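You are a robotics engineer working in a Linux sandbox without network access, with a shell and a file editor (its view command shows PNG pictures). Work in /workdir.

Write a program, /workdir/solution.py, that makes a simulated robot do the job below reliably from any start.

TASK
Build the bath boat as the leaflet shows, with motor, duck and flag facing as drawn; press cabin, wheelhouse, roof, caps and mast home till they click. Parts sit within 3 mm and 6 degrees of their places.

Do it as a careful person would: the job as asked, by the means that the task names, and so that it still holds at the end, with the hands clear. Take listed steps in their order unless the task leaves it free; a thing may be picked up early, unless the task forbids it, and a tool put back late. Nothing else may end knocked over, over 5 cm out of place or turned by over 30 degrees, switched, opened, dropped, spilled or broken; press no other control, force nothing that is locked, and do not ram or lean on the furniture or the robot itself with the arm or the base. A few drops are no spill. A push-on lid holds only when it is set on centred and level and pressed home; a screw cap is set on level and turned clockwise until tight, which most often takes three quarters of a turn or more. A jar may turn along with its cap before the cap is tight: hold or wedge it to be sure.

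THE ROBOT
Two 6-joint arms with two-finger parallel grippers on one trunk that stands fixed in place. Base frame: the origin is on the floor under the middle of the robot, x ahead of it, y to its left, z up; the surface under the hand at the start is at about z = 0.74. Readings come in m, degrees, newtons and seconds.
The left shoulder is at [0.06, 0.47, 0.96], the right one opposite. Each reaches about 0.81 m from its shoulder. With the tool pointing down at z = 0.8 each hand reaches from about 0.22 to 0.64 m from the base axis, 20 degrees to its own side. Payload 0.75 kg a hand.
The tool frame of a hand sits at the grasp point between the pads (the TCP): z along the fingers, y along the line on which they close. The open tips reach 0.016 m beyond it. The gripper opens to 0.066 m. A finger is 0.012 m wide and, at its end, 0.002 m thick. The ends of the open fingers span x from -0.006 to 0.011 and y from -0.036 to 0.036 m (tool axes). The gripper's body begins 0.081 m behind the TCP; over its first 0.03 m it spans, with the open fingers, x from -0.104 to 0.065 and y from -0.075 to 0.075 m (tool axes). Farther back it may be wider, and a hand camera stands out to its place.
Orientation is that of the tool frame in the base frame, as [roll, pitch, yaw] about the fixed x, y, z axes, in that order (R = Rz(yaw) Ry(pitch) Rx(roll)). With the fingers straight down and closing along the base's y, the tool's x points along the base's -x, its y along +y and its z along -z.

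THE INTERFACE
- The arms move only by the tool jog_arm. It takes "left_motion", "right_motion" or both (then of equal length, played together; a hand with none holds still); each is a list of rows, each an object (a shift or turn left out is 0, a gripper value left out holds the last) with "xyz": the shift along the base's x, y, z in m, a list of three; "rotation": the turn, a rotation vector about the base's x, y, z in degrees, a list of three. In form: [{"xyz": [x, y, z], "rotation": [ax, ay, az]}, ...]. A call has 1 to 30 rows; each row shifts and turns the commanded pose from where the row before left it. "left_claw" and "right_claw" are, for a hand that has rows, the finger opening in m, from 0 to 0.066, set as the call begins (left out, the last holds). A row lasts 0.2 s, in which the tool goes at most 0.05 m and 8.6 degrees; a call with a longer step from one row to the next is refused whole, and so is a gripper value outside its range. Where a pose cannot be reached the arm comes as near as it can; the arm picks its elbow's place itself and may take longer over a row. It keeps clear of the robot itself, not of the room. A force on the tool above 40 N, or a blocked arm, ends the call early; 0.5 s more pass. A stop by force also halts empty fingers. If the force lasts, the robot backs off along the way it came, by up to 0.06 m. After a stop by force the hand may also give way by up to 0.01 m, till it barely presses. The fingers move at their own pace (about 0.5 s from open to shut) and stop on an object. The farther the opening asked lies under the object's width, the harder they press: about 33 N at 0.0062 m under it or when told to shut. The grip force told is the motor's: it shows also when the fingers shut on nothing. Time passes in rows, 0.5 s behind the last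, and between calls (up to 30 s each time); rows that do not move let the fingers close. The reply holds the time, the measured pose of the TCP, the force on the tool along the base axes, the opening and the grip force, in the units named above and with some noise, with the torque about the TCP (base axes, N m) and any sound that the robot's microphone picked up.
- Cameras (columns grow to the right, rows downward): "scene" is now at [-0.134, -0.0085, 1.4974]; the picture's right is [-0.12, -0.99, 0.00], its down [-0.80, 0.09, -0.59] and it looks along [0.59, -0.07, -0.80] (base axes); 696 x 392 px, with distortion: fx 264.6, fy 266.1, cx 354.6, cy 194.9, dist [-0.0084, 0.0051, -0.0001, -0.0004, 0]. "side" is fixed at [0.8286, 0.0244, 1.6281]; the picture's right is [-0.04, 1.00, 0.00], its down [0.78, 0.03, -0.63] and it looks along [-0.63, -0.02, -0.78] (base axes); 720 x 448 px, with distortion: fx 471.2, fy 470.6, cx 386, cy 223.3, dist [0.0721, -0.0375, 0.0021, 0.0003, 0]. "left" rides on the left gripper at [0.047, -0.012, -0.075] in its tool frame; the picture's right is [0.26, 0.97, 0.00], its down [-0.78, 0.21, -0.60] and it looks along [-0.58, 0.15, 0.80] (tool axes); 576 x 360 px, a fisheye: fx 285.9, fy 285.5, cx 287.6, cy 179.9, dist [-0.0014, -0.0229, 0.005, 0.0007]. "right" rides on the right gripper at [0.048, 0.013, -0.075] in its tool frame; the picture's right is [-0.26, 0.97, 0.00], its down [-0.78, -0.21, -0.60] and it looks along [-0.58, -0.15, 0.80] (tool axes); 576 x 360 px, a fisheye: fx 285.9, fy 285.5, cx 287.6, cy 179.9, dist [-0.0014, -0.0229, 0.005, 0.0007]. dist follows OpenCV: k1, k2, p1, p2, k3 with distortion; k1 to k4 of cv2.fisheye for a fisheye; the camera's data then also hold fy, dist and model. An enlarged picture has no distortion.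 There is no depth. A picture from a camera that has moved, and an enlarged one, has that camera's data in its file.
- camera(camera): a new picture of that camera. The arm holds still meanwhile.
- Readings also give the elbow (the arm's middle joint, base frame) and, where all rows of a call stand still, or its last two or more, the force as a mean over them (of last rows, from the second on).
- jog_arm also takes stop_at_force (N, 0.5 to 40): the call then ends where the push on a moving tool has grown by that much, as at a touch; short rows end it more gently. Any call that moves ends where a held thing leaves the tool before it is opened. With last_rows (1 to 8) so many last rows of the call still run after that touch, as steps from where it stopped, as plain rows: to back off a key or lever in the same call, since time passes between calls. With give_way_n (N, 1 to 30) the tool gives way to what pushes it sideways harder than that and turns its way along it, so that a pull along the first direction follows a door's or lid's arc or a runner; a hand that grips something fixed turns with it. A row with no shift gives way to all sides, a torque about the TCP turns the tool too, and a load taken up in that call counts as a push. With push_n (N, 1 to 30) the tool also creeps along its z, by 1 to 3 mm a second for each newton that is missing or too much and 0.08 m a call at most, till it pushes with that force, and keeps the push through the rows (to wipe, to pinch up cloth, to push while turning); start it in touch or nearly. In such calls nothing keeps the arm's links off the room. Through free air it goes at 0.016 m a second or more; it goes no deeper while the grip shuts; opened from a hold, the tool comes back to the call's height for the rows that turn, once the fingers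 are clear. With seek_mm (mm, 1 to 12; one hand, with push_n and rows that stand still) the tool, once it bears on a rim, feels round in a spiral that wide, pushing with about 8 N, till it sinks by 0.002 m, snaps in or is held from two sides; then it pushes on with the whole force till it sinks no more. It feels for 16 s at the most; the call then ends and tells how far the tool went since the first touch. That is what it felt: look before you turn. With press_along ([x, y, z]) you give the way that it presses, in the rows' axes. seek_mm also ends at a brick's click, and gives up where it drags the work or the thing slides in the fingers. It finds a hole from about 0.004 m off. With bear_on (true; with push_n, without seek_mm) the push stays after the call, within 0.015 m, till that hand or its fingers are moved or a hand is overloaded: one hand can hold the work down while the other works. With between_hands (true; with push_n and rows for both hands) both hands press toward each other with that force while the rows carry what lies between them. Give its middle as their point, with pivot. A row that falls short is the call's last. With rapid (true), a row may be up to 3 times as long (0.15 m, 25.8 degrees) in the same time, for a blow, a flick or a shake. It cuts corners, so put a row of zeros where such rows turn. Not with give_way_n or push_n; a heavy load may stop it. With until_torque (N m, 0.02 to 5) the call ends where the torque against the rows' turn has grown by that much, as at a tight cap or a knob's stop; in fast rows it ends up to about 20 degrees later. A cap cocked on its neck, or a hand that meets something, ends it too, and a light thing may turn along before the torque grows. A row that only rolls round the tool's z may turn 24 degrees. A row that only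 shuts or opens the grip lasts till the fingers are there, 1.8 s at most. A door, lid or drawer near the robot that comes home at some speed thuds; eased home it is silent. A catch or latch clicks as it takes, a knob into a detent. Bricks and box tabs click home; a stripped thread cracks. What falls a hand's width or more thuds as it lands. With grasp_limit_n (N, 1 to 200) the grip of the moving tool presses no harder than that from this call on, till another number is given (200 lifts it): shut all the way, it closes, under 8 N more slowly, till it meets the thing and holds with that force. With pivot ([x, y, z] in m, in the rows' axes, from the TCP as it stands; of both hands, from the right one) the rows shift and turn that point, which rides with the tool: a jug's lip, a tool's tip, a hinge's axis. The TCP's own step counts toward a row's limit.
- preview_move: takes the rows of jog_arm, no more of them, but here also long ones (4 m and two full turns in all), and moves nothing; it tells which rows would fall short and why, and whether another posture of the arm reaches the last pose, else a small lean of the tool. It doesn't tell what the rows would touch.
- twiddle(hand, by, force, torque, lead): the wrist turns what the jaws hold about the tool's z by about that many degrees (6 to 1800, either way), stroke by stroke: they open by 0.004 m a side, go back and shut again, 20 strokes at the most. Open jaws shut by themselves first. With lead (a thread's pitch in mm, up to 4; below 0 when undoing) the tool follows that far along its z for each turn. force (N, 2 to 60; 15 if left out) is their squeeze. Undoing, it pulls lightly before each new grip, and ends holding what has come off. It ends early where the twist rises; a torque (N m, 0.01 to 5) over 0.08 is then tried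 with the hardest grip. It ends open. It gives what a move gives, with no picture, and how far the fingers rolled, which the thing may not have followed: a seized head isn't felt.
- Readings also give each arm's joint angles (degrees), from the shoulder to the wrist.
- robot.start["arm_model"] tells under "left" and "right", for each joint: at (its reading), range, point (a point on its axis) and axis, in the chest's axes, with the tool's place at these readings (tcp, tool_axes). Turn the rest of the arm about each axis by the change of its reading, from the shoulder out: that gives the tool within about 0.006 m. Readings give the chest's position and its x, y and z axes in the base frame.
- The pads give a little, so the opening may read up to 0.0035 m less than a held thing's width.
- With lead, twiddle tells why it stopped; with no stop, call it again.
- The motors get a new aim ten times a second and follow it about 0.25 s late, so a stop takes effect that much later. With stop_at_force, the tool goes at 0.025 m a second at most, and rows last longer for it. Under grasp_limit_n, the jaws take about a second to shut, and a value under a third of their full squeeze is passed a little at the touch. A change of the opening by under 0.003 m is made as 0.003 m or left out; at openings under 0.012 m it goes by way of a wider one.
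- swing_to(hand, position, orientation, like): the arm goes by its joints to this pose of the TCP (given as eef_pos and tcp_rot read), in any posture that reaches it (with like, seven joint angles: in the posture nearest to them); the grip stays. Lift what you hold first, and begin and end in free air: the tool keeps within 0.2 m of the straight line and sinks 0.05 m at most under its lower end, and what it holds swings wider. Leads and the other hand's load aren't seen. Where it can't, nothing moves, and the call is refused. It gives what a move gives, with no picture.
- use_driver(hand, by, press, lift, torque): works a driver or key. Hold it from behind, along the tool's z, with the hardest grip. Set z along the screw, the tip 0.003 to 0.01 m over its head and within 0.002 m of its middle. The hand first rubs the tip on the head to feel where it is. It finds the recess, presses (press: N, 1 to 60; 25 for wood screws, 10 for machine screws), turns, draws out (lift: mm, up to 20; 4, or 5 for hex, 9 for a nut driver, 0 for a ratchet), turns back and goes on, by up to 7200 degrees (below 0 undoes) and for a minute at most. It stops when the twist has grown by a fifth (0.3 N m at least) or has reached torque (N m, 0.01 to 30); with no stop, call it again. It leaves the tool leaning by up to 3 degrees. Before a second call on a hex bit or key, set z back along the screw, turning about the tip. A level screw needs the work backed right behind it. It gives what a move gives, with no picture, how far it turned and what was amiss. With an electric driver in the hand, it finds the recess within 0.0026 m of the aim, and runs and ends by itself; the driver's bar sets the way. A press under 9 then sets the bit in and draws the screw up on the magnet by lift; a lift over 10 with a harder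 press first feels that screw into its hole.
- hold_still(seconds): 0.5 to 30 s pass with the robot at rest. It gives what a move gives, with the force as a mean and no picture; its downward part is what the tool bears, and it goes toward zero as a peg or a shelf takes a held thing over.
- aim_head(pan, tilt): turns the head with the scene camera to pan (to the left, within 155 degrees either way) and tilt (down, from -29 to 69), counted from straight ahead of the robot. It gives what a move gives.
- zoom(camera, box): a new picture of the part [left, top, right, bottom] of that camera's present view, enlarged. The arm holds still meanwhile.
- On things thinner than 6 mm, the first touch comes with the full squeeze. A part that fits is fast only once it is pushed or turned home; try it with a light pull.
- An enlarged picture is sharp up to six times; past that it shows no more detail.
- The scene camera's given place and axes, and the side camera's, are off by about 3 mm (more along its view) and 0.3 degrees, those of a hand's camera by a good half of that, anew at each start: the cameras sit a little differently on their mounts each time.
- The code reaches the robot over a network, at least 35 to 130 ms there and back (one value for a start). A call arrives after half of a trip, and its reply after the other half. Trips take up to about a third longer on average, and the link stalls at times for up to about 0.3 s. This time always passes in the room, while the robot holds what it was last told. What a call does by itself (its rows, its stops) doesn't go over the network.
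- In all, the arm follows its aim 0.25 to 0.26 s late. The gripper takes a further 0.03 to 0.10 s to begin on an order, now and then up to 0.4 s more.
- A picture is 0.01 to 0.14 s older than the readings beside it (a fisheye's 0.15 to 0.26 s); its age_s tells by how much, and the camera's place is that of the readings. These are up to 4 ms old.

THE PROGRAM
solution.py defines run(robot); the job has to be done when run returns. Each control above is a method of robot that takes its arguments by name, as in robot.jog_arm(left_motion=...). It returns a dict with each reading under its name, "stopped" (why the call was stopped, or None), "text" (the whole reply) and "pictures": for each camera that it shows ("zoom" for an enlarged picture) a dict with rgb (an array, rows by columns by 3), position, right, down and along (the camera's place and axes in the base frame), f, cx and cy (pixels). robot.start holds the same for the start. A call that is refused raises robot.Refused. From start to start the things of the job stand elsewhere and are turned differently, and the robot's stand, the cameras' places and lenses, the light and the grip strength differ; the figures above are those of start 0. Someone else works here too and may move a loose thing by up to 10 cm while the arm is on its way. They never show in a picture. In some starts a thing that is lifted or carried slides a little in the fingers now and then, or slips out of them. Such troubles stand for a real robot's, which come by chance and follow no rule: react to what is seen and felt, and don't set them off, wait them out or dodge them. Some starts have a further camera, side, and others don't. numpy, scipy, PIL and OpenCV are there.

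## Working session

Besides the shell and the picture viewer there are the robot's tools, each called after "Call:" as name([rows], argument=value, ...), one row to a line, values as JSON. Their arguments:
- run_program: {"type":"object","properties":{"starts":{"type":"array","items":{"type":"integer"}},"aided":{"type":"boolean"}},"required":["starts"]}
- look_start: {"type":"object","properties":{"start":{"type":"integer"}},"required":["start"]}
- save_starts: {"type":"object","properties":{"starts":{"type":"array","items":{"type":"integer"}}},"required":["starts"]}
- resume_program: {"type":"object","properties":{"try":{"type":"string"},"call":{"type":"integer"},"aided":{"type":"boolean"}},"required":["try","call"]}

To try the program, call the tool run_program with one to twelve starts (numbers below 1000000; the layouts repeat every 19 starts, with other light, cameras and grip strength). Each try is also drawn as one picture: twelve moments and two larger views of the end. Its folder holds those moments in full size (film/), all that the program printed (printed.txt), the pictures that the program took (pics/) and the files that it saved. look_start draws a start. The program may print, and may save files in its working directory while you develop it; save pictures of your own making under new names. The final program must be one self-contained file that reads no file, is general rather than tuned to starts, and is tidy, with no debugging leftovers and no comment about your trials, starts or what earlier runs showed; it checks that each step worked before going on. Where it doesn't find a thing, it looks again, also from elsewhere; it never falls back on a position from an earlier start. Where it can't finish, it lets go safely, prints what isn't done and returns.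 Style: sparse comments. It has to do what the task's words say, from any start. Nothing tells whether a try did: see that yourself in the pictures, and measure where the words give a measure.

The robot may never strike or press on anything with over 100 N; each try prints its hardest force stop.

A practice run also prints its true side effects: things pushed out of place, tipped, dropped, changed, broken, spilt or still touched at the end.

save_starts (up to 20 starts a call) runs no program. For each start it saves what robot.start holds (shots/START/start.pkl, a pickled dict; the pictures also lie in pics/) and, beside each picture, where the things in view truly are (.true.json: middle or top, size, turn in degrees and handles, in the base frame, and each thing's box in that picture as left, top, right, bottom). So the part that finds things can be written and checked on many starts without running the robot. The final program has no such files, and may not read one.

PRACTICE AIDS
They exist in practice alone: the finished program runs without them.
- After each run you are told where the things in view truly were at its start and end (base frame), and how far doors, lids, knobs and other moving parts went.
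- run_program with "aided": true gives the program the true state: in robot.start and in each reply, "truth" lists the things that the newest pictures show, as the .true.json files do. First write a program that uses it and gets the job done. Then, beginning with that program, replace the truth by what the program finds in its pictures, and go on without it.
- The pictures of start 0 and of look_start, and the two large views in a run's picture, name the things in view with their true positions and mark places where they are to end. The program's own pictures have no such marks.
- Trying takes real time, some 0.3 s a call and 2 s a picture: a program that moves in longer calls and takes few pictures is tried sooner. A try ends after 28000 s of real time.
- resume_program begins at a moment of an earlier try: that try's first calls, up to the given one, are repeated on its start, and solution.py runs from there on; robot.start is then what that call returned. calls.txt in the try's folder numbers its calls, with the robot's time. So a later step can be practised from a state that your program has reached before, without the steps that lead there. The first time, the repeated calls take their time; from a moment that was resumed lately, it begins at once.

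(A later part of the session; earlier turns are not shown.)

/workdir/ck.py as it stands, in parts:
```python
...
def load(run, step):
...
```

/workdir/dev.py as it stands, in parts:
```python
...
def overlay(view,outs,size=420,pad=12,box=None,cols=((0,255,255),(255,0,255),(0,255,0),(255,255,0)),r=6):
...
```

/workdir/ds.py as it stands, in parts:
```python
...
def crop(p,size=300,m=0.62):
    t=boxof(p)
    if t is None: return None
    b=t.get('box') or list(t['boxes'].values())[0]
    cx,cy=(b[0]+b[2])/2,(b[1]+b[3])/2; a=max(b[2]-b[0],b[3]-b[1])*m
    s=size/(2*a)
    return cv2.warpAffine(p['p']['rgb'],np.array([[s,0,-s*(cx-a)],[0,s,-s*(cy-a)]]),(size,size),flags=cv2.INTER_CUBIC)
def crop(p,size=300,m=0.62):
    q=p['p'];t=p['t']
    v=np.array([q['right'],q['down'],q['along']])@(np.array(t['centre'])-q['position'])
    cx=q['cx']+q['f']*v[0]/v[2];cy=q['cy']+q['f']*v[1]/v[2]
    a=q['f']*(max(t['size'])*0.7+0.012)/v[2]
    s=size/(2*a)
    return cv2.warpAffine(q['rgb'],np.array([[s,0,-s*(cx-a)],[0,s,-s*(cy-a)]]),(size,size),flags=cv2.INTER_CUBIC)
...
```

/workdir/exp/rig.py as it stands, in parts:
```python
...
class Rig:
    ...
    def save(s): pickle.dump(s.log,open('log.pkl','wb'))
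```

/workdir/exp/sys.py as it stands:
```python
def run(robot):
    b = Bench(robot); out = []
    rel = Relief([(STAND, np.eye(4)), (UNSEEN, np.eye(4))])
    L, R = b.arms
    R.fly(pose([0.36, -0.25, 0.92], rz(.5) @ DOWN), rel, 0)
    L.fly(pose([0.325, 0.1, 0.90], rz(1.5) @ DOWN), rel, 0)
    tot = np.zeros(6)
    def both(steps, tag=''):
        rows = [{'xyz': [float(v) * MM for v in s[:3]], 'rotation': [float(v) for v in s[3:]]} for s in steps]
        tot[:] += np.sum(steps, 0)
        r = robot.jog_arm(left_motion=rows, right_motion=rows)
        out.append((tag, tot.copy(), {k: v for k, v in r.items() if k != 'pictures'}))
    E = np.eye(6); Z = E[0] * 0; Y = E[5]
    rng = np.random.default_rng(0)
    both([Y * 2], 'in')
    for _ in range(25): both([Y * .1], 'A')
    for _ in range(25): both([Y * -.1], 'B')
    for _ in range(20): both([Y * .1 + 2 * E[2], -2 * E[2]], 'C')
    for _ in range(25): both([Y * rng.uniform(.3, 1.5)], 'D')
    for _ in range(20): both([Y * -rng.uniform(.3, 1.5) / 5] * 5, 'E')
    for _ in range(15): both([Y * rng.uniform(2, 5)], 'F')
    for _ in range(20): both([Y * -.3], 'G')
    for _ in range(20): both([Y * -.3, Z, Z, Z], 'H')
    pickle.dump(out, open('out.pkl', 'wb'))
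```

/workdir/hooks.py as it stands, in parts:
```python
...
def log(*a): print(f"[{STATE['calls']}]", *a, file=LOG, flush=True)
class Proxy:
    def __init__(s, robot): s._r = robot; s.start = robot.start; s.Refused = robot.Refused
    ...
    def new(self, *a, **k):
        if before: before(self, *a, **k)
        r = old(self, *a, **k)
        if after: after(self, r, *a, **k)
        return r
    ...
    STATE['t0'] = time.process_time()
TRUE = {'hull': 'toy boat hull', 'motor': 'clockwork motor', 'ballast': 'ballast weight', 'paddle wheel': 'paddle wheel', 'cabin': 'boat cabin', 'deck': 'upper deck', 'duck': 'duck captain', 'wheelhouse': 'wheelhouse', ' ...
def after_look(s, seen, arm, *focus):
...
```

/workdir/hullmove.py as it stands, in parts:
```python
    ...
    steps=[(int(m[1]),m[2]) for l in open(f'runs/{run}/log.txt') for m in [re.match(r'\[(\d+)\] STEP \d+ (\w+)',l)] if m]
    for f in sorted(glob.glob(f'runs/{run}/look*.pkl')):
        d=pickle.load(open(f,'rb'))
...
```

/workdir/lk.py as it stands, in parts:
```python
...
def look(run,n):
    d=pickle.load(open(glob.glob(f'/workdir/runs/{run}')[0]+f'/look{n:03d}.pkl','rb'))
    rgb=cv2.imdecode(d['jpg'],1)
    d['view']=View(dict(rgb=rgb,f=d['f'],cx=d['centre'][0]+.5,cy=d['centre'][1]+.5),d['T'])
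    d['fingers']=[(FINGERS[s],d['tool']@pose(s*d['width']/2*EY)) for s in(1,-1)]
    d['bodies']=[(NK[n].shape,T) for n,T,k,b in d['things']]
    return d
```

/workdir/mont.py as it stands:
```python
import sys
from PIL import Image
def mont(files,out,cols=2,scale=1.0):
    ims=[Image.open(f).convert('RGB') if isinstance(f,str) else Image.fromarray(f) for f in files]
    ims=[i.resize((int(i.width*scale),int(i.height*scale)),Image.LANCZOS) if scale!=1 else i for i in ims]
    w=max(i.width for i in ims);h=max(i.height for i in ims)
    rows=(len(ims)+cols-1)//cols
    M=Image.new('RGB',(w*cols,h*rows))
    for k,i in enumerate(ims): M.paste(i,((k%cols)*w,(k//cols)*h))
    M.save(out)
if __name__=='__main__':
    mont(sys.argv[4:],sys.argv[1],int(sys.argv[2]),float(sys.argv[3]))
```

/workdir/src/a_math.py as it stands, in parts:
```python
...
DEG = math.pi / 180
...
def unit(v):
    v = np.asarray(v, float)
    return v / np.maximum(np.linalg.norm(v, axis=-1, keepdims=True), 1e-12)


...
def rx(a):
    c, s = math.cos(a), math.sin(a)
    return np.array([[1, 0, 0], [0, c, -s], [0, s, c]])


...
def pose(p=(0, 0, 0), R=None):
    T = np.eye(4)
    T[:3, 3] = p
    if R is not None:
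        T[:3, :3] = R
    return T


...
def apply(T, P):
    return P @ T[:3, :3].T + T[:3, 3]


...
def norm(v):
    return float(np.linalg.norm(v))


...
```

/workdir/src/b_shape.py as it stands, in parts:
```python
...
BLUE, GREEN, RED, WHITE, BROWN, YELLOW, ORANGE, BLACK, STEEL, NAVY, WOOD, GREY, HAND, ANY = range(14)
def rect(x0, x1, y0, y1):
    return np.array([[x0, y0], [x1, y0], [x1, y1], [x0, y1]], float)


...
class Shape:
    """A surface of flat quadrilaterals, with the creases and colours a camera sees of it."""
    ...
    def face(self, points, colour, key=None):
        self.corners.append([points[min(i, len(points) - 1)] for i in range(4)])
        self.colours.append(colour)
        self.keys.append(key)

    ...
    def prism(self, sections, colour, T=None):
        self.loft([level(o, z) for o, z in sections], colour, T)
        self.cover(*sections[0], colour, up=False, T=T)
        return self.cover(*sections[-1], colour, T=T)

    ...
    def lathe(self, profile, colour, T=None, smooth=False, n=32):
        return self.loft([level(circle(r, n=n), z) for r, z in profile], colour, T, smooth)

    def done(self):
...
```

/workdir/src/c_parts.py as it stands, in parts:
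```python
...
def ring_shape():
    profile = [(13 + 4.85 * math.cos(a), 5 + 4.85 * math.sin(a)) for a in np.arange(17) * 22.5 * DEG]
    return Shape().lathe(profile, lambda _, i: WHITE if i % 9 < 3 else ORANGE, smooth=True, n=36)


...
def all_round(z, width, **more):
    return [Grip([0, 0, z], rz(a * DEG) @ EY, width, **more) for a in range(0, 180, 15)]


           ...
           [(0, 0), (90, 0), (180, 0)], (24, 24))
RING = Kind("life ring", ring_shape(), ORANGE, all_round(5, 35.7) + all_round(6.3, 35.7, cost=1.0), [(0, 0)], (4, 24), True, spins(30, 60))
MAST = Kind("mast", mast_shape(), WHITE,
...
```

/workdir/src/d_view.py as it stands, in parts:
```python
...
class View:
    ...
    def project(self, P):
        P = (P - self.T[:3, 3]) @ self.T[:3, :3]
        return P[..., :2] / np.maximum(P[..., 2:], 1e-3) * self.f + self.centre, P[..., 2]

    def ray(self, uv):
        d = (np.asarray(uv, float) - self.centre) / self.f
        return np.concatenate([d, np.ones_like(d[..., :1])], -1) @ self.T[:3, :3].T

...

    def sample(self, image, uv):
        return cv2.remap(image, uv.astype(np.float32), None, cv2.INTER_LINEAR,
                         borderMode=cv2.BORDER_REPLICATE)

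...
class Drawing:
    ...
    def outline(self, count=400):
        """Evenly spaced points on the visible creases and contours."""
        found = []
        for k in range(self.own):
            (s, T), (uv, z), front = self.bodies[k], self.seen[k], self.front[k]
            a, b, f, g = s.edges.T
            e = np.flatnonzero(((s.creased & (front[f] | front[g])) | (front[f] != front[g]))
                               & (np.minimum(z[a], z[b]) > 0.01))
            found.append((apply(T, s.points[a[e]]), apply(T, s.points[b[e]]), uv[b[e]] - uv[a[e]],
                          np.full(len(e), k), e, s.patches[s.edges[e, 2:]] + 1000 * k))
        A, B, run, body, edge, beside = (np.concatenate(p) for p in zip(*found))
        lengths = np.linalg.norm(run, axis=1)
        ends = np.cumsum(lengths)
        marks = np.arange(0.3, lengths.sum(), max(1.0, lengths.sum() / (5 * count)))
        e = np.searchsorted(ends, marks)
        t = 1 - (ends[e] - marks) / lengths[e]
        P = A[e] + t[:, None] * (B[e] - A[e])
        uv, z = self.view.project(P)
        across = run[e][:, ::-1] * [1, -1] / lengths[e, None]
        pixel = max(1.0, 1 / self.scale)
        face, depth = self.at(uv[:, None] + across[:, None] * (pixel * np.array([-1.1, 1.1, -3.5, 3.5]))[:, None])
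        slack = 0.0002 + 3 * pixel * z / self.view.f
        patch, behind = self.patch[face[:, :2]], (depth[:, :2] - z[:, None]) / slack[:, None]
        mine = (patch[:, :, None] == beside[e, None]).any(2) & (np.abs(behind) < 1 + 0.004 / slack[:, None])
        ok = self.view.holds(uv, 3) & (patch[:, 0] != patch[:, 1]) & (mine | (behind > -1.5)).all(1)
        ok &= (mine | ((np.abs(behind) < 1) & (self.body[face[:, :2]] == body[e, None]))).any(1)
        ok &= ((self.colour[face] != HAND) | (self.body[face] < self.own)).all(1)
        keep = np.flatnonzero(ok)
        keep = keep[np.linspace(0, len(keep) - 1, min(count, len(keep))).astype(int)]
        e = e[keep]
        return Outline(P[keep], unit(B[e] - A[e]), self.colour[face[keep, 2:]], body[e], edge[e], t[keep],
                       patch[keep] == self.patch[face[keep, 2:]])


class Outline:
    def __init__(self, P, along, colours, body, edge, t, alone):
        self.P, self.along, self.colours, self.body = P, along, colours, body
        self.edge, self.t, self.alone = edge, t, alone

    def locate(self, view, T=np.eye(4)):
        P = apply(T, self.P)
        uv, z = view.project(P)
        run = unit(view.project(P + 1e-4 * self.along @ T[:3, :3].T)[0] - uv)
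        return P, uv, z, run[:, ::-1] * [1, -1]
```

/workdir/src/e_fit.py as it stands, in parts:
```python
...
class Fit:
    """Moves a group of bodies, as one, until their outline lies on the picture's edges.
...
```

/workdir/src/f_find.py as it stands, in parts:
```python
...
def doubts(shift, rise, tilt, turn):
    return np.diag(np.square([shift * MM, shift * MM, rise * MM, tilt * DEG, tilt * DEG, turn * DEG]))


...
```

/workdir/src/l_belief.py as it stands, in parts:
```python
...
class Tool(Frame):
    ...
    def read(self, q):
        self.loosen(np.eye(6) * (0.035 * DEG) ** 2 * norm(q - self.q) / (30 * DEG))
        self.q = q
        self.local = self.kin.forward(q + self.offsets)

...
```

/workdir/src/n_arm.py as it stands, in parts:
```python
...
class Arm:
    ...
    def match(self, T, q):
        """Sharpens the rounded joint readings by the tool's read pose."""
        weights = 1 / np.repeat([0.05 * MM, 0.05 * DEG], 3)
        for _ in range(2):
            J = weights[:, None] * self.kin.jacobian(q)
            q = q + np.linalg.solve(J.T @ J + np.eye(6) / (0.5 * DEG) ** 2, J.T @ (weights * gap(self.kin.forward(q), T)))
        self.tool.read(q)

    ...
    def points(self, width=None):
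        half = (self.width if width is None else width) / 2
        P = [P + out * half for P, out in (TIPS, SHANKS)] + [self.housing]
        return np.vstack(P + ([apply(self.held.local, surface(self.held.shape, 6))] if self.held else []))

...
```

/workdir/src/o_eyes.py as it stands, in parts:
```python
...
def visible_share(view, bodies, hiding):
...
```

```bash
cd /workdir; cat lk.py; python - <<'E'
from PIL import Image
a=Image.open('runs/017_start7/look230.jpg').resize((700,700))
b=Image.open('runs/017_start3/look138.jpg').crop((350,250,850,750)).resize((700,700))
M=Image.new('RGB',(1400,700)); M.paste(a,(0,0)); M.paste(b,(700,0)); M.save('/tmp/m.png')
E
```

```text
from dev import *
NK={k.name:k for k in KINDS.values()}
def look(run,n):
    d=pickle.load(open(glob.glob(f'/workdir/runs/{run}')[0]+f'/look{n:03d}.pkl','rb'))
    rgb=cv2.imdecode(d['jpg'],1)
    d['view']=View(dict(rgb=rgb,f=d['f'],cx=d['centre'][0]+.5,cy=d['centre'][1]+.5),d['T'])
    d['fingers']=[(FINGERS[s],d['tool']@pose(s*d['width']/2*EY)) for s in(1,-1)]
    d['bodies']=[(NK[n].shape,T) for n,T,k,b in d['things']]
    return d
```

View /tmp/m.png

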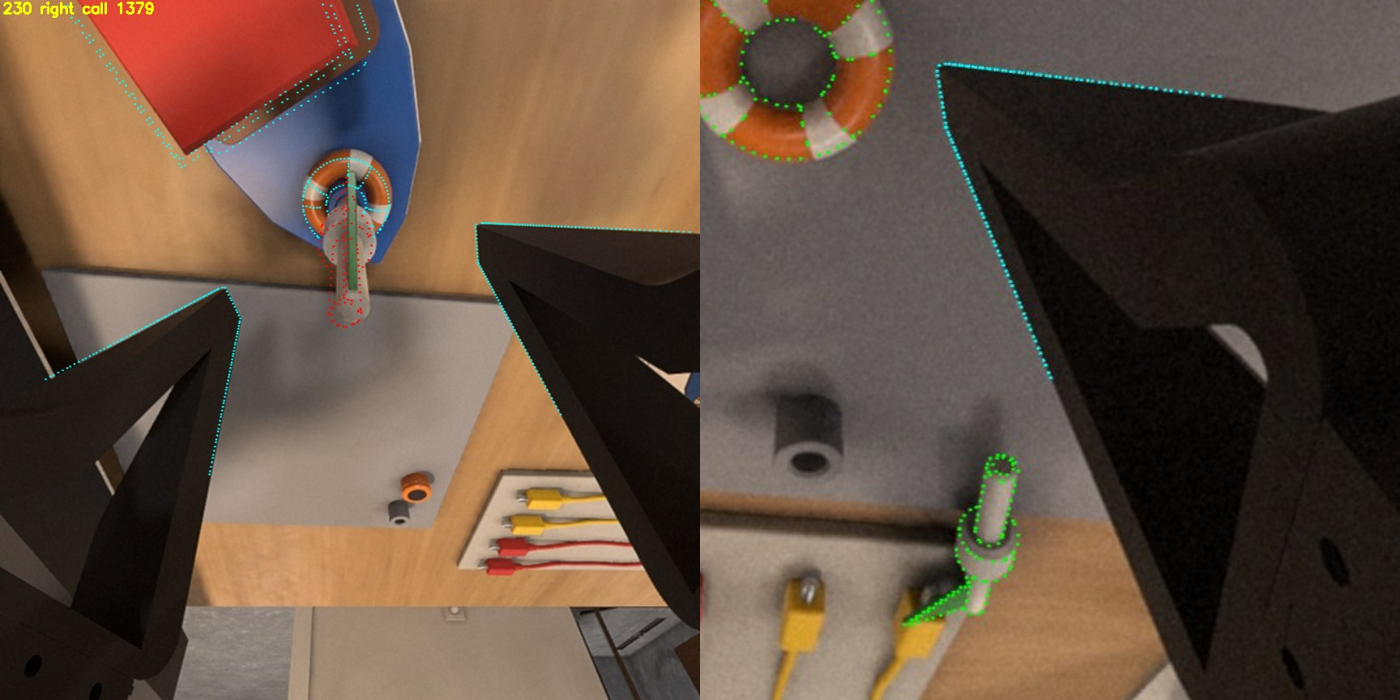

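```bash
cd /workdir; cat src/b_shape.py dev.py parfit.py | cut -c1-220
```

```text
# ---------------------------------------------------------------- shapes (drawn in mm)

BLUE, GREEN, RED, WHITE, BROWN, YELLOW, ORANGE, BLACK, STEEL, NAVY, WOOD, GREY, HAND, ANY = range(14)


def rect(x0, x1, y0, y1):
    return np.array([[x0, y0], [x1, y0], [x1, y1], [x0, y1]], float)


def square(half, x=0.0, y=0.0):
    return rect(x - half, x + half, y - half, y + half)


def circle(r, x=0.0, y=0.0, n=32):
    a = np.arange(n) * 2 * math.pi / n
    r = r * (1 + (math.pi / n) ** 2 / 3)
    return np.c_[x + r * np.cos(a), y + r * np.sin(a)]


def level(outline, z):
    return np.c_[outline, np.full(len(outline), float(z))]


class Shape:
    """A surface of flat quadrilaterals, with the creases and colours a camera sees of it."""

    def __init__(self):
        self.corners, self.colours, self.keys = [], [], []

    def face(self, points, colour, key=None):
        self.corners.append([points[min(i, len(points) - 1)] for i in range(4)])
        self.colours.append(colour)
        self.keys.append(key)

    def loft(self, rings, colour, T=None, smooth=False):
        rings = [apply(T, r) for r in rings] if T is not None else rings
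        n, first = len(rings[0]), len(self.keys)
        for k, (a, b) in enumerate(zip(rings, rings[1:])):
            for i in range(n):
                j = (i + 1) % n
                tint = colour(k, i) if callable(colour) else colour
                flat = n < 12 or abs(np.cross(a[1] - a[0], a[2] - a[0]) @ (b[0] - a[0])) < 1e-9
                self.face([a[i], a[j], b[j], b[i]], tint,
                          (first, tint) if smooth else None if flat else (first, k, tint))
        return self

    def cover(self, outline, z, colour, holes=(), up=True, T=None):
        points = np.vstack([outline, *holes])
        for corners in Delaunay(points).simplices:
            mid = tuple(points[corners].mean(0))
            if all(cv2.pointPolygonTest(h.astype(np.float32), mid, False) < 0 for h in holes):
                P = level(points[corners], z)[::1 if up else -1]
                self.face(P if T is None else apply(T, P), colour)
        return self

    def prism(self, sections, colour, T=None):
        self.loft([level(o, z) for o, z in sections], colour, T)
        self.cover(*sections[0], colour, up=False, T=T)
        return self.cover(*sections[-1], colour, T=T)

    def box(self, x0, x1, y0, y1, z0, z1, colour, T=None):
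        return self.prism([(rect(x0, x1, y0, y1), z0), (rect(x0, x1, y0, y1), z1)], colour, T)

    def lathe(self, profile, colour, T=None, smooth=False, n=32):
        return self.loft([level(circle(r, n=n), z) for r, z in profile], colour, T, smooth)

    def done(self):
        raw = np.array(self.corners, float)
        normals = np.cross(raw[:, 2] - raw[:, 0], raw[:, 3] - raw[:, 1])
        self.areas = np.linalg.norm(normals, axis=1) / 2 * MM * MM
        self.normals = unit(normals)
        self.colours = np.array(self.colours)
        planes = np.round(np.c_[self.normals * 50, (self.normals * raw[:, 0]).sum(1) * 5 + 0.013])
        names = {}
        self.patches = np.array([names.setdefault(key or (*plane, c), len(names))
                                 for key, plane, c in zip(self.keys, planes.tolist(), self.colours)])
        _, self.firsts, index = np.unique(np.round(raw.reshape(-1, 3), 3), axis=0,
                                          return_index=True, return_inverse=True)
        self.points = raw.reshape(-1, 3)[self.firsts] * MM
        self.quads = index.reshape(-1, 4)
        self.offsets = (self.normals * self.points[self.quads[:, 0]]).sum(1)
        sides = {}
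        for f, quad in enumerate(self.quads.tolist()):
            for a, b in zip(quad, quad[1:] + quad[:1]):
                if a != b:
                    sides.setdefault((min(a, b), max(a, b)), []).append(f)
        self.edges = np.array([(*ends, faces[i], faces[min(i + 1, len(faces) - 1)])
                               for ends, faces in sides.items() for i in range(0, len(faces), 2)])
        f, g = self.edges[:, 2:].T
        self.creased = (self.patches[f] != self.patches[g]) | (f == g)
        self.low, self.high = self.points.min(0), self.points.max(0)
        self.middle = (self.low + self.high) / 2
        self.radius = float(np.linalg.norm(self.points - self.middle, axis=1).max())
        self.convex = self.points[ConvexHull(self.points).vertices]
        return self


def middle(shape, T):
    return apply(T, shape.middle)
import os,sys,pickle,time,json,glob
from PIL import Image
for _f in sorted(glob.glob('/workdir/src/*.py')): exec(compile(open(_f).read(),_f,'exec'))
from mont import mont
np.set_printoptions(precision=2,suppress=True,linewidth=200)
def overlay(view,outs,size=420,pad=12,box=None,cols=((0,255,255),(255,0,255),(0,255,0),(255,255,0)),r=6):
    uvs=[view.project(o.P)[0] if hasattr(o,'P') else o for o in outs]
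    al=np.vstack(uvs)
    if len(al)==0: al=np.array([[0,0],view.size])
    lo,hi=(al.min(0)-pad,al.max(0)+pad) if box is None else (np.array(box[:2]),np.array(box[2:]))
    c=(lo+hi)/2;a=(hi-lo).max()/2;s=size/(2*a)
    im=cv2.warpAffine(view.rgb,np.array([[s,0,-s*(c[0]-a)],[0,s,-s*(c[1]-a)]]),(size,size),flags=cv2.INTER_CUBIC)
    for k,uv in enumerate(uvs):
        for p in (uv-(c-a))*s:
            cv2.circle(im,(int(p[0]*16),int(p[1]*16)),r,cols[k%len(cols)],-1,cv2.LINE_AA,4)
    return im
def label(im,t):
    im=np.ascontiguousarray(im)
    cv2.putText(im,t,(3,13),0,0.45,(0,0,0),3);cv2.putText(im,t,(3,13),0,0.45,(255,255,255),1);return im
KINDS={'toy boat hull':HULL,'clockwork motor':MOTOR,'ballast weight':BALLAST,'paddle wheel':WHEEL,'boat cabin':CABIN,'upper deck':DECK,'duck captain':DUCK,'wheelhouse':WHEELHOUSE,'wheelhouse roof':ROOF,'boat funnel':FUNN
from dev import *
PAR={n:Par() for n in MODELS}
if os.path.exists('par.json'):
    for n,v in json.load(open("par.json")).items(): PAR.setdefault(n,Par()).update(v)
def savepar(): json.dump(PAR,open('par.json','w'))
def parfit(name,items,fixed=(),rounds=(6,4,3,3,2,2),psig=1.0,count=700,colour=False,sig=[.005]*3+[.05]*3):
    """items: list of [view,T,others]"""
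    m=MODELS[name];par=PAR[name]
    for reach in rounds:
        s=m(par).done()
        keys=[k for k in par if k not in fixed]
        dV=[]
        for k in keys:
            q=Par(par);q[k]+=1e-6
            c=np.array(m(q).corners,float).reshape(-1,3)
            if c.shape!=(len(s.quads)*4,3): dV.append(0*s.points);continue
            d=(c[s.firsts]*MM-s.points)/1e-6
            d[np.abs(d).max(1)>0.02]=0
            dV.append(d)
        dV=np.array(dV)
        H=np.eye(len(keys))/psig**2;b=np.zeros(len(keys));sc=[];res=[]
        for it in items:
            v,T=it[:2]
            f=Fit(v,[(s,T)],sig,others=it[2] if len(it)>2 else (),reach=(reach,reach),count=count,colour=colour)
            it[1]=f.T;sc.append(f.score)
            if f.score<0.15: continue
            o=f.outline;e=s.edges[o.edge]
            dP=(dV[:,e[:,0]]*(1-o.t)[None,:,None]+dV[:,e[:,1]]*o.t[None,:,None])@f.T[:3,:3].T
            A=np.einsum('knc,nc->nk',dP,f.J[:,:3]);W=f.weights[:,None]
            G=np.linalg.inv(f.J.T@(f.J*W)+f.prior);C=A.T@(f.J*W)
            H+=A.T@(A*W)-C@G@C.T;b+=A.T@(f.weights*f.residual)-C@G@(f.J.T@(f.weights*f.residual))
            res.append(np.sqrt((f.weights*f.residual**2).sum()/f.weights.sum()))
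        x=np.linalg.solve(H,b)
        for k,d in zip(keys,x): par[k]+=float(np.clip(d*1.3,-1.5,1.5))
    sd=np.sqrt(np.diag(np.linalg.inv(H)))
    print(name,'score',round(np.mean(sc),3),'rms',round(np.mean(res),3),' '.join(f'{k}={par[k]:.2f}'+(f'(±{e:.1f})' if e>0.1 else '') for k,e in zip(keys,sd)))
    return sc
```

```bash
cd /workdir; export OMP_NUM_THREADS=1 OPENBLAS_NUM_THREADS=1
python - <<'E'
import re
p='src/d_view.py'; s=open(p).read()
old=s[s.index("        found = []\n        for k in range(self.own):"):s.index("        pixel = max(1.0, 1 / self.scale)")]
new='''        found = []
        for (s, T), front, k in zip(self.bodies, self.front, range(self.own)):
            a, b, f, g = s.edges.T
            e = np.flatnonzero((s.creased & (front[f] | front[g])) | (front[f] != front[g]))
            found.append((apply(T, s.points[a[e]]), apply(T, s.points[b[e]]), np.full(len(e), k),
                          s.patches[s.edges[e, 2:]] + 1000 * k))
        A, B, body, beside = (np.concatenate(p) for p in zip(*found))
        A, B = self.view.cropped(A, B)
        (start, near), (end, far) = self.view.project(A), self.view.project(B)
        run = end - start
        lengths = np.linalg.norm(run, axis=1)
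        ends = np.cumsum(lengths)
        marks = np.arange(0.3, lengths.sum(), max(1.0, lengths.sum() / (5 * count)))
        e = np.searchsorted(ends, marks)
        t = 1 - (ends[e] - marks) / lengths[e]
        P = A[e] + (t * near[e] / (t * near[e] + (1 - t) * far[e]))[:, None] * (B[e] - A[e])
        uv, z = self.view.project(P)
        across = run[e][:, ::-1] * [1, -1] / lengths[e, None]
'''
s=s.replace(old,new)
s=s.replace('''        return Outline(P[keep], unit(B[e] - A[e]), self.colour[face[keep, 2:]], body[e], edge[e], t[keep],
                       patch[keep] == self.patch[face[keep, 2:]])''','''        return Outline(P[keep], unit(B[e] - A[e]), self.colour[face[keep, 2:]], body[e],
                       patch[keep] == self.patch[face[keep, 2:]])''')
s=s.replace('''    def __init__(self, P, along, colours, body, edge, t, alone):
        self.P, self.along, self.colours, self.body = P, along, colours, body
        self.edge, self.t, self.alone = edge, t, alone
''','''    def __init__(self, P, along, colours, body, alone):
        self.P, self.along, self.colours, self.body, self.alone = P, along, colours, body, alone
''')
s=s.replace('''    def locate(self, view, T=np.eye(4)):
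        P = apply(T, self.P)
        uv, z = view.project(P)
        run = unit(view.project(P + 1e-4 * self.along @ T[:3, :3].T)[0] - uv)
        return P, uv, z, run[:, ::-1] * [1, -1]''','''    def locate(self, view):
        uv, z = view.project(self.P)
        run = unit(view.project(self.P + 1e-4 * self.along)[0] - uv)
        return self.P, uv, z, run[:, ::-1] * [1, -1]''')
s=s.replace('''    def sample(self, image, uv):''','''    def cropped(self, A, B):
        """Lines from A to B, cut down to what lies within the picture."""
        corners = self.ray(rect(0, self.size[0], 0, self.size[1]))
        walls = np.cross(corners, np.roll(corners, -1, 0))
        a, b = ((P - self.T[:3, 3]) @ walls.T for P in (A, B))
        crossing = a / np.where(a == b, 1e-12, a - b)
        enter, leave = np.where(a < 0, crossing, 0).max(1), np.where(b < 0, crossing, 1).min(1)
        shown = (enter < leave) & ~((a < 0) & (b < 0)).any(1)
        return [A + (t * shown)[:, None] * (B - A) for t in (enter, leave)]

    def sample(self, image, uv):''')
open(p,'w').write(s)
E
grep -n "\.locate(" src/*.py hooks.py | grep -v "self.locate" | cut -c1-150; grep -n "\.edge\b\|outline\.t\b\|o\.t\b" src/*.py
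cat > t.py <<'E'
from lk import *
ims=[]
for run,n in (('017_start7',230),('017_start7',132),('017_start0',54),('017_start12',100),('017_start3',72),('017_start0',55)):
    d=look(run,n); v=d['view']
    grp=[b for b,t in zip(d['bodies'],d['things']) if t[3] or t[0]=='hull']
    oth=[b for b,t in zip(d['bodies'],d['things']) if not(t[3] or t[0]=='hull') and t[2]]+d['fingers']
    f=Fit(v,grp,doubts(3,1,0.5,1),oth,12)
    print(run,n,len(grp),f.length,round(f.edges,2),round(f.paint,1),f.change*[1e3,1e3,1e3,57,57,57])
    ims.append(overlay(v,[f.outline],480,box=(0,0,*v.size),r=14))
mont(ims,'/tmp/m.png',3)
E
python t.py
```

```text
src/e_fit.py:39:    _, uv, _, across = outline.locate(view)
src/e_fit.py:95:        P, uv, z, across = o.locate(view)
src/o_eyes.py:173:            J = sensitivity(view, *outline.locate(view), centre)
hooks.py:46:    STATE['fits'].append((name, fit, view.project(fit.outline.P)[0] if False else fit.outline.locate(fit.drawing.view)[1] * view.f / fit.d
017_start7 230 13 300 0.49 1.9 [ 1.19  2.47 -0.75  0.2   0.12 -0.51]
017_start7 132 12 300 0.24 0.7 [-0.3  -0.02  0.24 -0.63  0.6  -0.22]
017_start0 54 4 124 0.77 2.0 [-0.14  0.48 -0.2   0.03  0.12 -0.39]
017_start12 100 12 300 0.48 1.4 [-0.07  0.07  0.35 -0.4  -0.22 -0.04]
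017_start3 72 5 300 0.07 -3.3 [-0.72 -1.27  1.58  0.01  0.14 -0.34]
017_start0 55 4 4 0.0 -4.0 [0. 0. 0. 0. 0. 0.]
```

View /tmp/m.png

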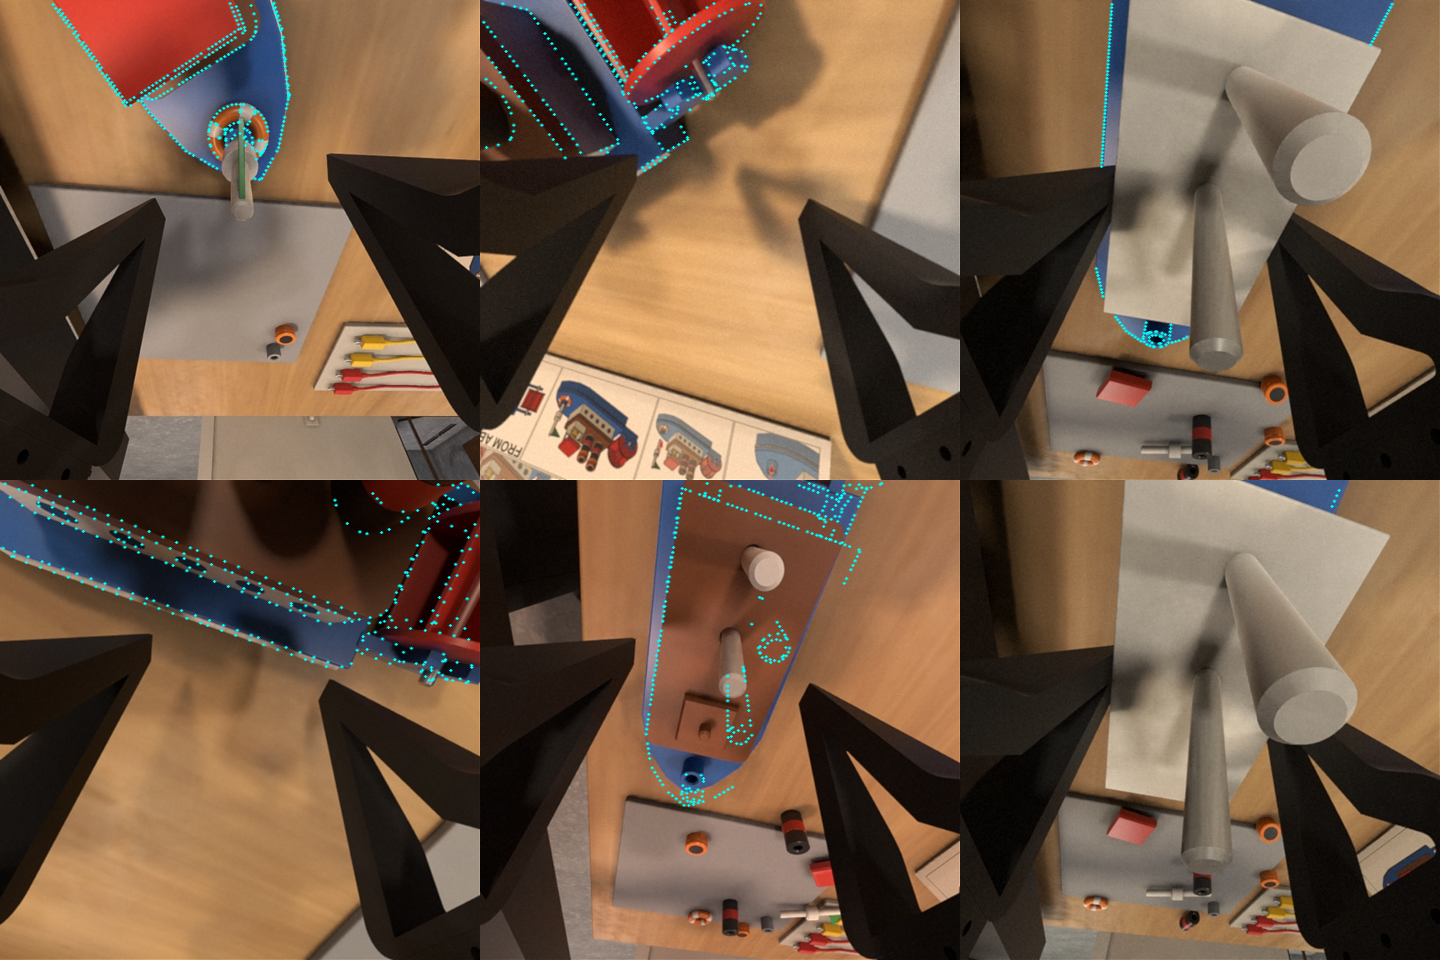

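```bash
cd /workdir; export OMP_NUM_THREADS=1 OPENBLAS_NUM_THREADS=1
cat > jumps.py <<'E'
import sys,re,pickle,glob,numpy as np
from hooks_names import TRUE
for run in sys.argv[1:]:
    last={}; out=[]; touched={}
    steps=[(int(m[1]),m[2]) for l in open(f'runs/{run}/log.txt') for m in [re.match(r'\[(\d+)\] PUT (?!done)(.*)',l)] if m]
    for f in sorted(glob.glob(f'runs/{run}/look*.pkl')):
        d=pickle.load(open(f,'rb'))
        for n in {u['name'] for u in d['truth'] or []}:
            us=[u for u in d['truth'] if u['name']==n]
            if any(TRUE[s]==n and c<=d['call'] for c,s in steps): continue
            for u in us:
                p=np.array(u['centre'])*1000; old=last.setdefault(n,[])
                dist=[np.linalg.norm(p-o) for o in old]
                if old and min(dist)<4: continue
                if len(old)>=(2 if n in('boat funnel','funnel cap','boat parts board','cable tray') or 'cable' in n else 1): out.append(f"{d['call']}:{n}{np.round(p-old[int(np.argmin(dist))]).astype(int).tolist()}t{u['tilt']:.0f}")
                old.append(p)
    print(run,' '.join(out))
E
grep "^TRUE" hooks.py > hooks_names.py; python jumps.py 016_start0 016_start3 016_start7 016_start10 017_start0 017_start3 017_start7 017_start12
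cat > t.py <<'E'
from lk import *
import re
items=[]
for run in ('017_start3','017_start7','017_start12','017_start0','016_start10'):
    for f in sorted(glob.glob(f'runs/{run}/look*.pkl')):
        d=pickle.load(open(f,'rb')); i=[t[0] for t in d['things']].index('life ring'); n,T,k,b=d['things'][i]
        tr=[u for u in d['truth'] or [] if u['name']=='toy life ring']
        if k and tr and norm(T[:3,3]-d['T'][:3,3])<0.2 and d['held']!=i and not b:
            d=look(run,int(f[-7:-4]))
            if visible_share(d['view'],[d['bodies'][i]],d['fingers'])>0.8: items.append((d,T,tr[0]))
print(len(items), items[0][2])
def ring(R,r,n=36):
    profile = [(R + r * math.cos(a), r + r * math.sin(a)) for a in np.arange(17) * 22.5 * DEG]
    return Shape().lathe(profile, lambda _, i: WHITE if i % 9 < 3 else ORANGE, smooth=True, n=36).done()
for R,r in itertools.product((13,13.2,13.4,13.6),(4.85,5,5.15,5.3)):
    s=ring(R,r); o=[]
    for d,T,tr in items:
        f=Fit(d['view'],[(s,T)],doubts(5,8,1,5),d['fingers'],8); f=Fit(d['view'],[(s,f.T)],doubts(5,8,1,5),d['fingers'],4)
        o.append((f.edges,(f.T[2,3]-0.748)*1000))
    o=np.array(o); print(R,r,o[:,0].mean().round(3),o[:,1].round(1))
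E
python t.py
```

```text
016_start0 
016_start3 181:paddle wheel[-9, -11, 0]t31
016_start7 139:upper deck[-13, 4, 0]t0 139:wheelhouse[-17, 7, 0]t90 139:boat cabin[-44, 17, 0]t0 324:green plug[0, 42, 0]t90 380:upper deck[-7, 0, 0]t0
016_start10 113:paddle wheel[3, -14, 0]t30
017_start0 
017_start3 200:paddle wheel[-9, -11, 0]t30 785:red plug[1, 42, 0]t90
017_start7 256:green plug[0, 42, 0]t90 773:yellow plug[0, -42, 0]t90
017_start12 
9 {'name': 'toy life ring', 'centre': [0.365, -0.395, 0.753], 'size': [0.036, 0.036, 0.01], 'yaw': -68.0, 'tilt': 0, 'foot_top_z': [0.748, 0.758]}
13 4.85 0.578 [ 4.4  4.2  4.5  3.3  1.5  0.7 27.1  5.3  4.2]
13 5 0.546 [ 3.2  3.   3.3  2.2  0.5 -0.3 26.   4.1  3.2]
13 5.15 0.502 [ 1.7  1.7  2.   1.  -0.8 -1.4 24.9  2.9  2.1]
13 5.3 0.469 [ 0.2 -0.1  0.5 -0.3 -2.2 -2.8 23.7  1.6  0.9]
13.2 4.85 0.584 [ 2.9  2.9  3.1  2.   0.1 -0.7 25.9  3.9  3.1]
13.2 5 0.566 [ 1.7  1.7  1.9  1.  -1.  -1.6 24.8  2.7  2. ]
13.2 5.15 0.524 [ 0.4  0.5  0.6 -0.2 -2.1 -2.6 23.6  1.5  1. ]
13.2 5.3 0.485 [-1.2 -1.  -0.8 -1.4 -3.5 -3.9 22.5  0.2 -0.2]
13.4 4.85 0.585 [ 1.3  1.6  1.6  0.8 -1.4 -2.  24.7  2.5  2. ]
13.4 5 0.581 [ 0.1  0.5  0.5 -0.2 -2.4 -2.9 23.5  1.3  0.9]
13.4 5.15 0.546 [-1.1 -0.7 -0.8 -1.4 -3.5 -3.9 22.4  0.2 -0.2]
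13.4 5.3 0.506 [-2.6 -1.9 -2.1 -2.6 -4.8 -5.  21.2 -1.  -1.3]
13.6 4.85 0.577 [-0.2  0.2  0.1 -0.5 -2.8 -3.2 23.5  1.2  0.8]
13.6 5 0.587 [-1.5 -0.8 -1.  -1.5 -3.9 -4.2 22.3 -0.  -0.3]
13.6 5.15 0.564 [-2.6 -1.9 -2.1 -2.6 -5.  -5.1 21.2 -1.2 -1.4]
13.6 5.3 0.526 [-4.  -3.3 -3.5 -3.7 -6.1 -6.1 20.  -2.4 -2.4]
```

```bash
cd /workdir; export OMP_NUM_THREADS=1 OPENBLAS_NUM_THREADS=1
python - <<'E'
p='src/c_parts.py'; s=open(p).read()
s=s.replace("(13 + 4.85 * math.cos(a), 5 + 4.85 * math.sin(a))","(13.5 + 4.9 * math.cos(a), 5 + 4.9 * math.sin(a))")
s=s.replace("all_round(5, 35.7) + all_round(6.3, 35.7, cost=1.0)","all_round(5, 36.4) + all_round(6.3, 36.4, cost=1.0)")
open(p,'w').write(s)
E
cat > t.py <<'E'
from lk import *
ims=[]
for run,n in (('017_start7',230),('017_start7',228),('017_start7',225),('017_start7',229)):
    d=look(run,n); v=d['view']; i=[t[0] for t in d['things']].index('mast')
    oth=[b for k,(b,t) in enumerate(zip(d['bodies'],d['things'])) if k!=i and t[2]]+d['fingers']
    T=d['bodies'][i][1]
    for th in (0.3,0.6,0.8,1.0,1.2):
        flag = np.array([[-3.6, 70.4], [-3.6, 90], [-28.1, 80]])
        s = Shape().lathe([(0, 0), (2.6, 0), (3.9, 1.2), (3.9, 38), (8.5, 38), (8.5, 52), (3.9, 52),(3.9, 91.4), (3.3, 92), (0, 92)], WHITE, n=20).prism([(flag, -th), (flag, th)], GREEN, pose(R=rx(90 * DEG))).done()
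        f=Fit(v,[(s,T)],doubts(3,2,2,3),oth,24); f=Fit(v,[(s,f.T)],doubts(3,2,2,3),oth,5)
        print(n,th,round(f.edges,2),round(f.paint,2))
        if th==0.8: ims.append(overlay(v,[f.outline],360,r=8))
mont(ims,'/tmp/m.png',4)
E
python t.py
```

```text
230 0.3 0.34 -0.6
230 0.6 0.37 -0.36
230 0.8 0.45 -0.27
230 1.0 0.42 -0.26
230 1.2 0.38 -0.3
228 0.3 0.46 1.19
228 0.6 0.49 1.23
228 0.8 0.55 1.24
228 1.0 0.56 1.22
228 1.2 0.51 1.18
225 0.3 0.5 0.99
225 0.6 0.54 1.01
225 0.8 0.58 1.02
225 1.0 0.56 1.02
225 1.2 0.51 1.03
229 0.3 0.52 1.32
229 0.6 0.59 1.37
229 0.8 0.62 1.36
229 1.0 0.61 1.35
229 1.2 0.57 1.31
```

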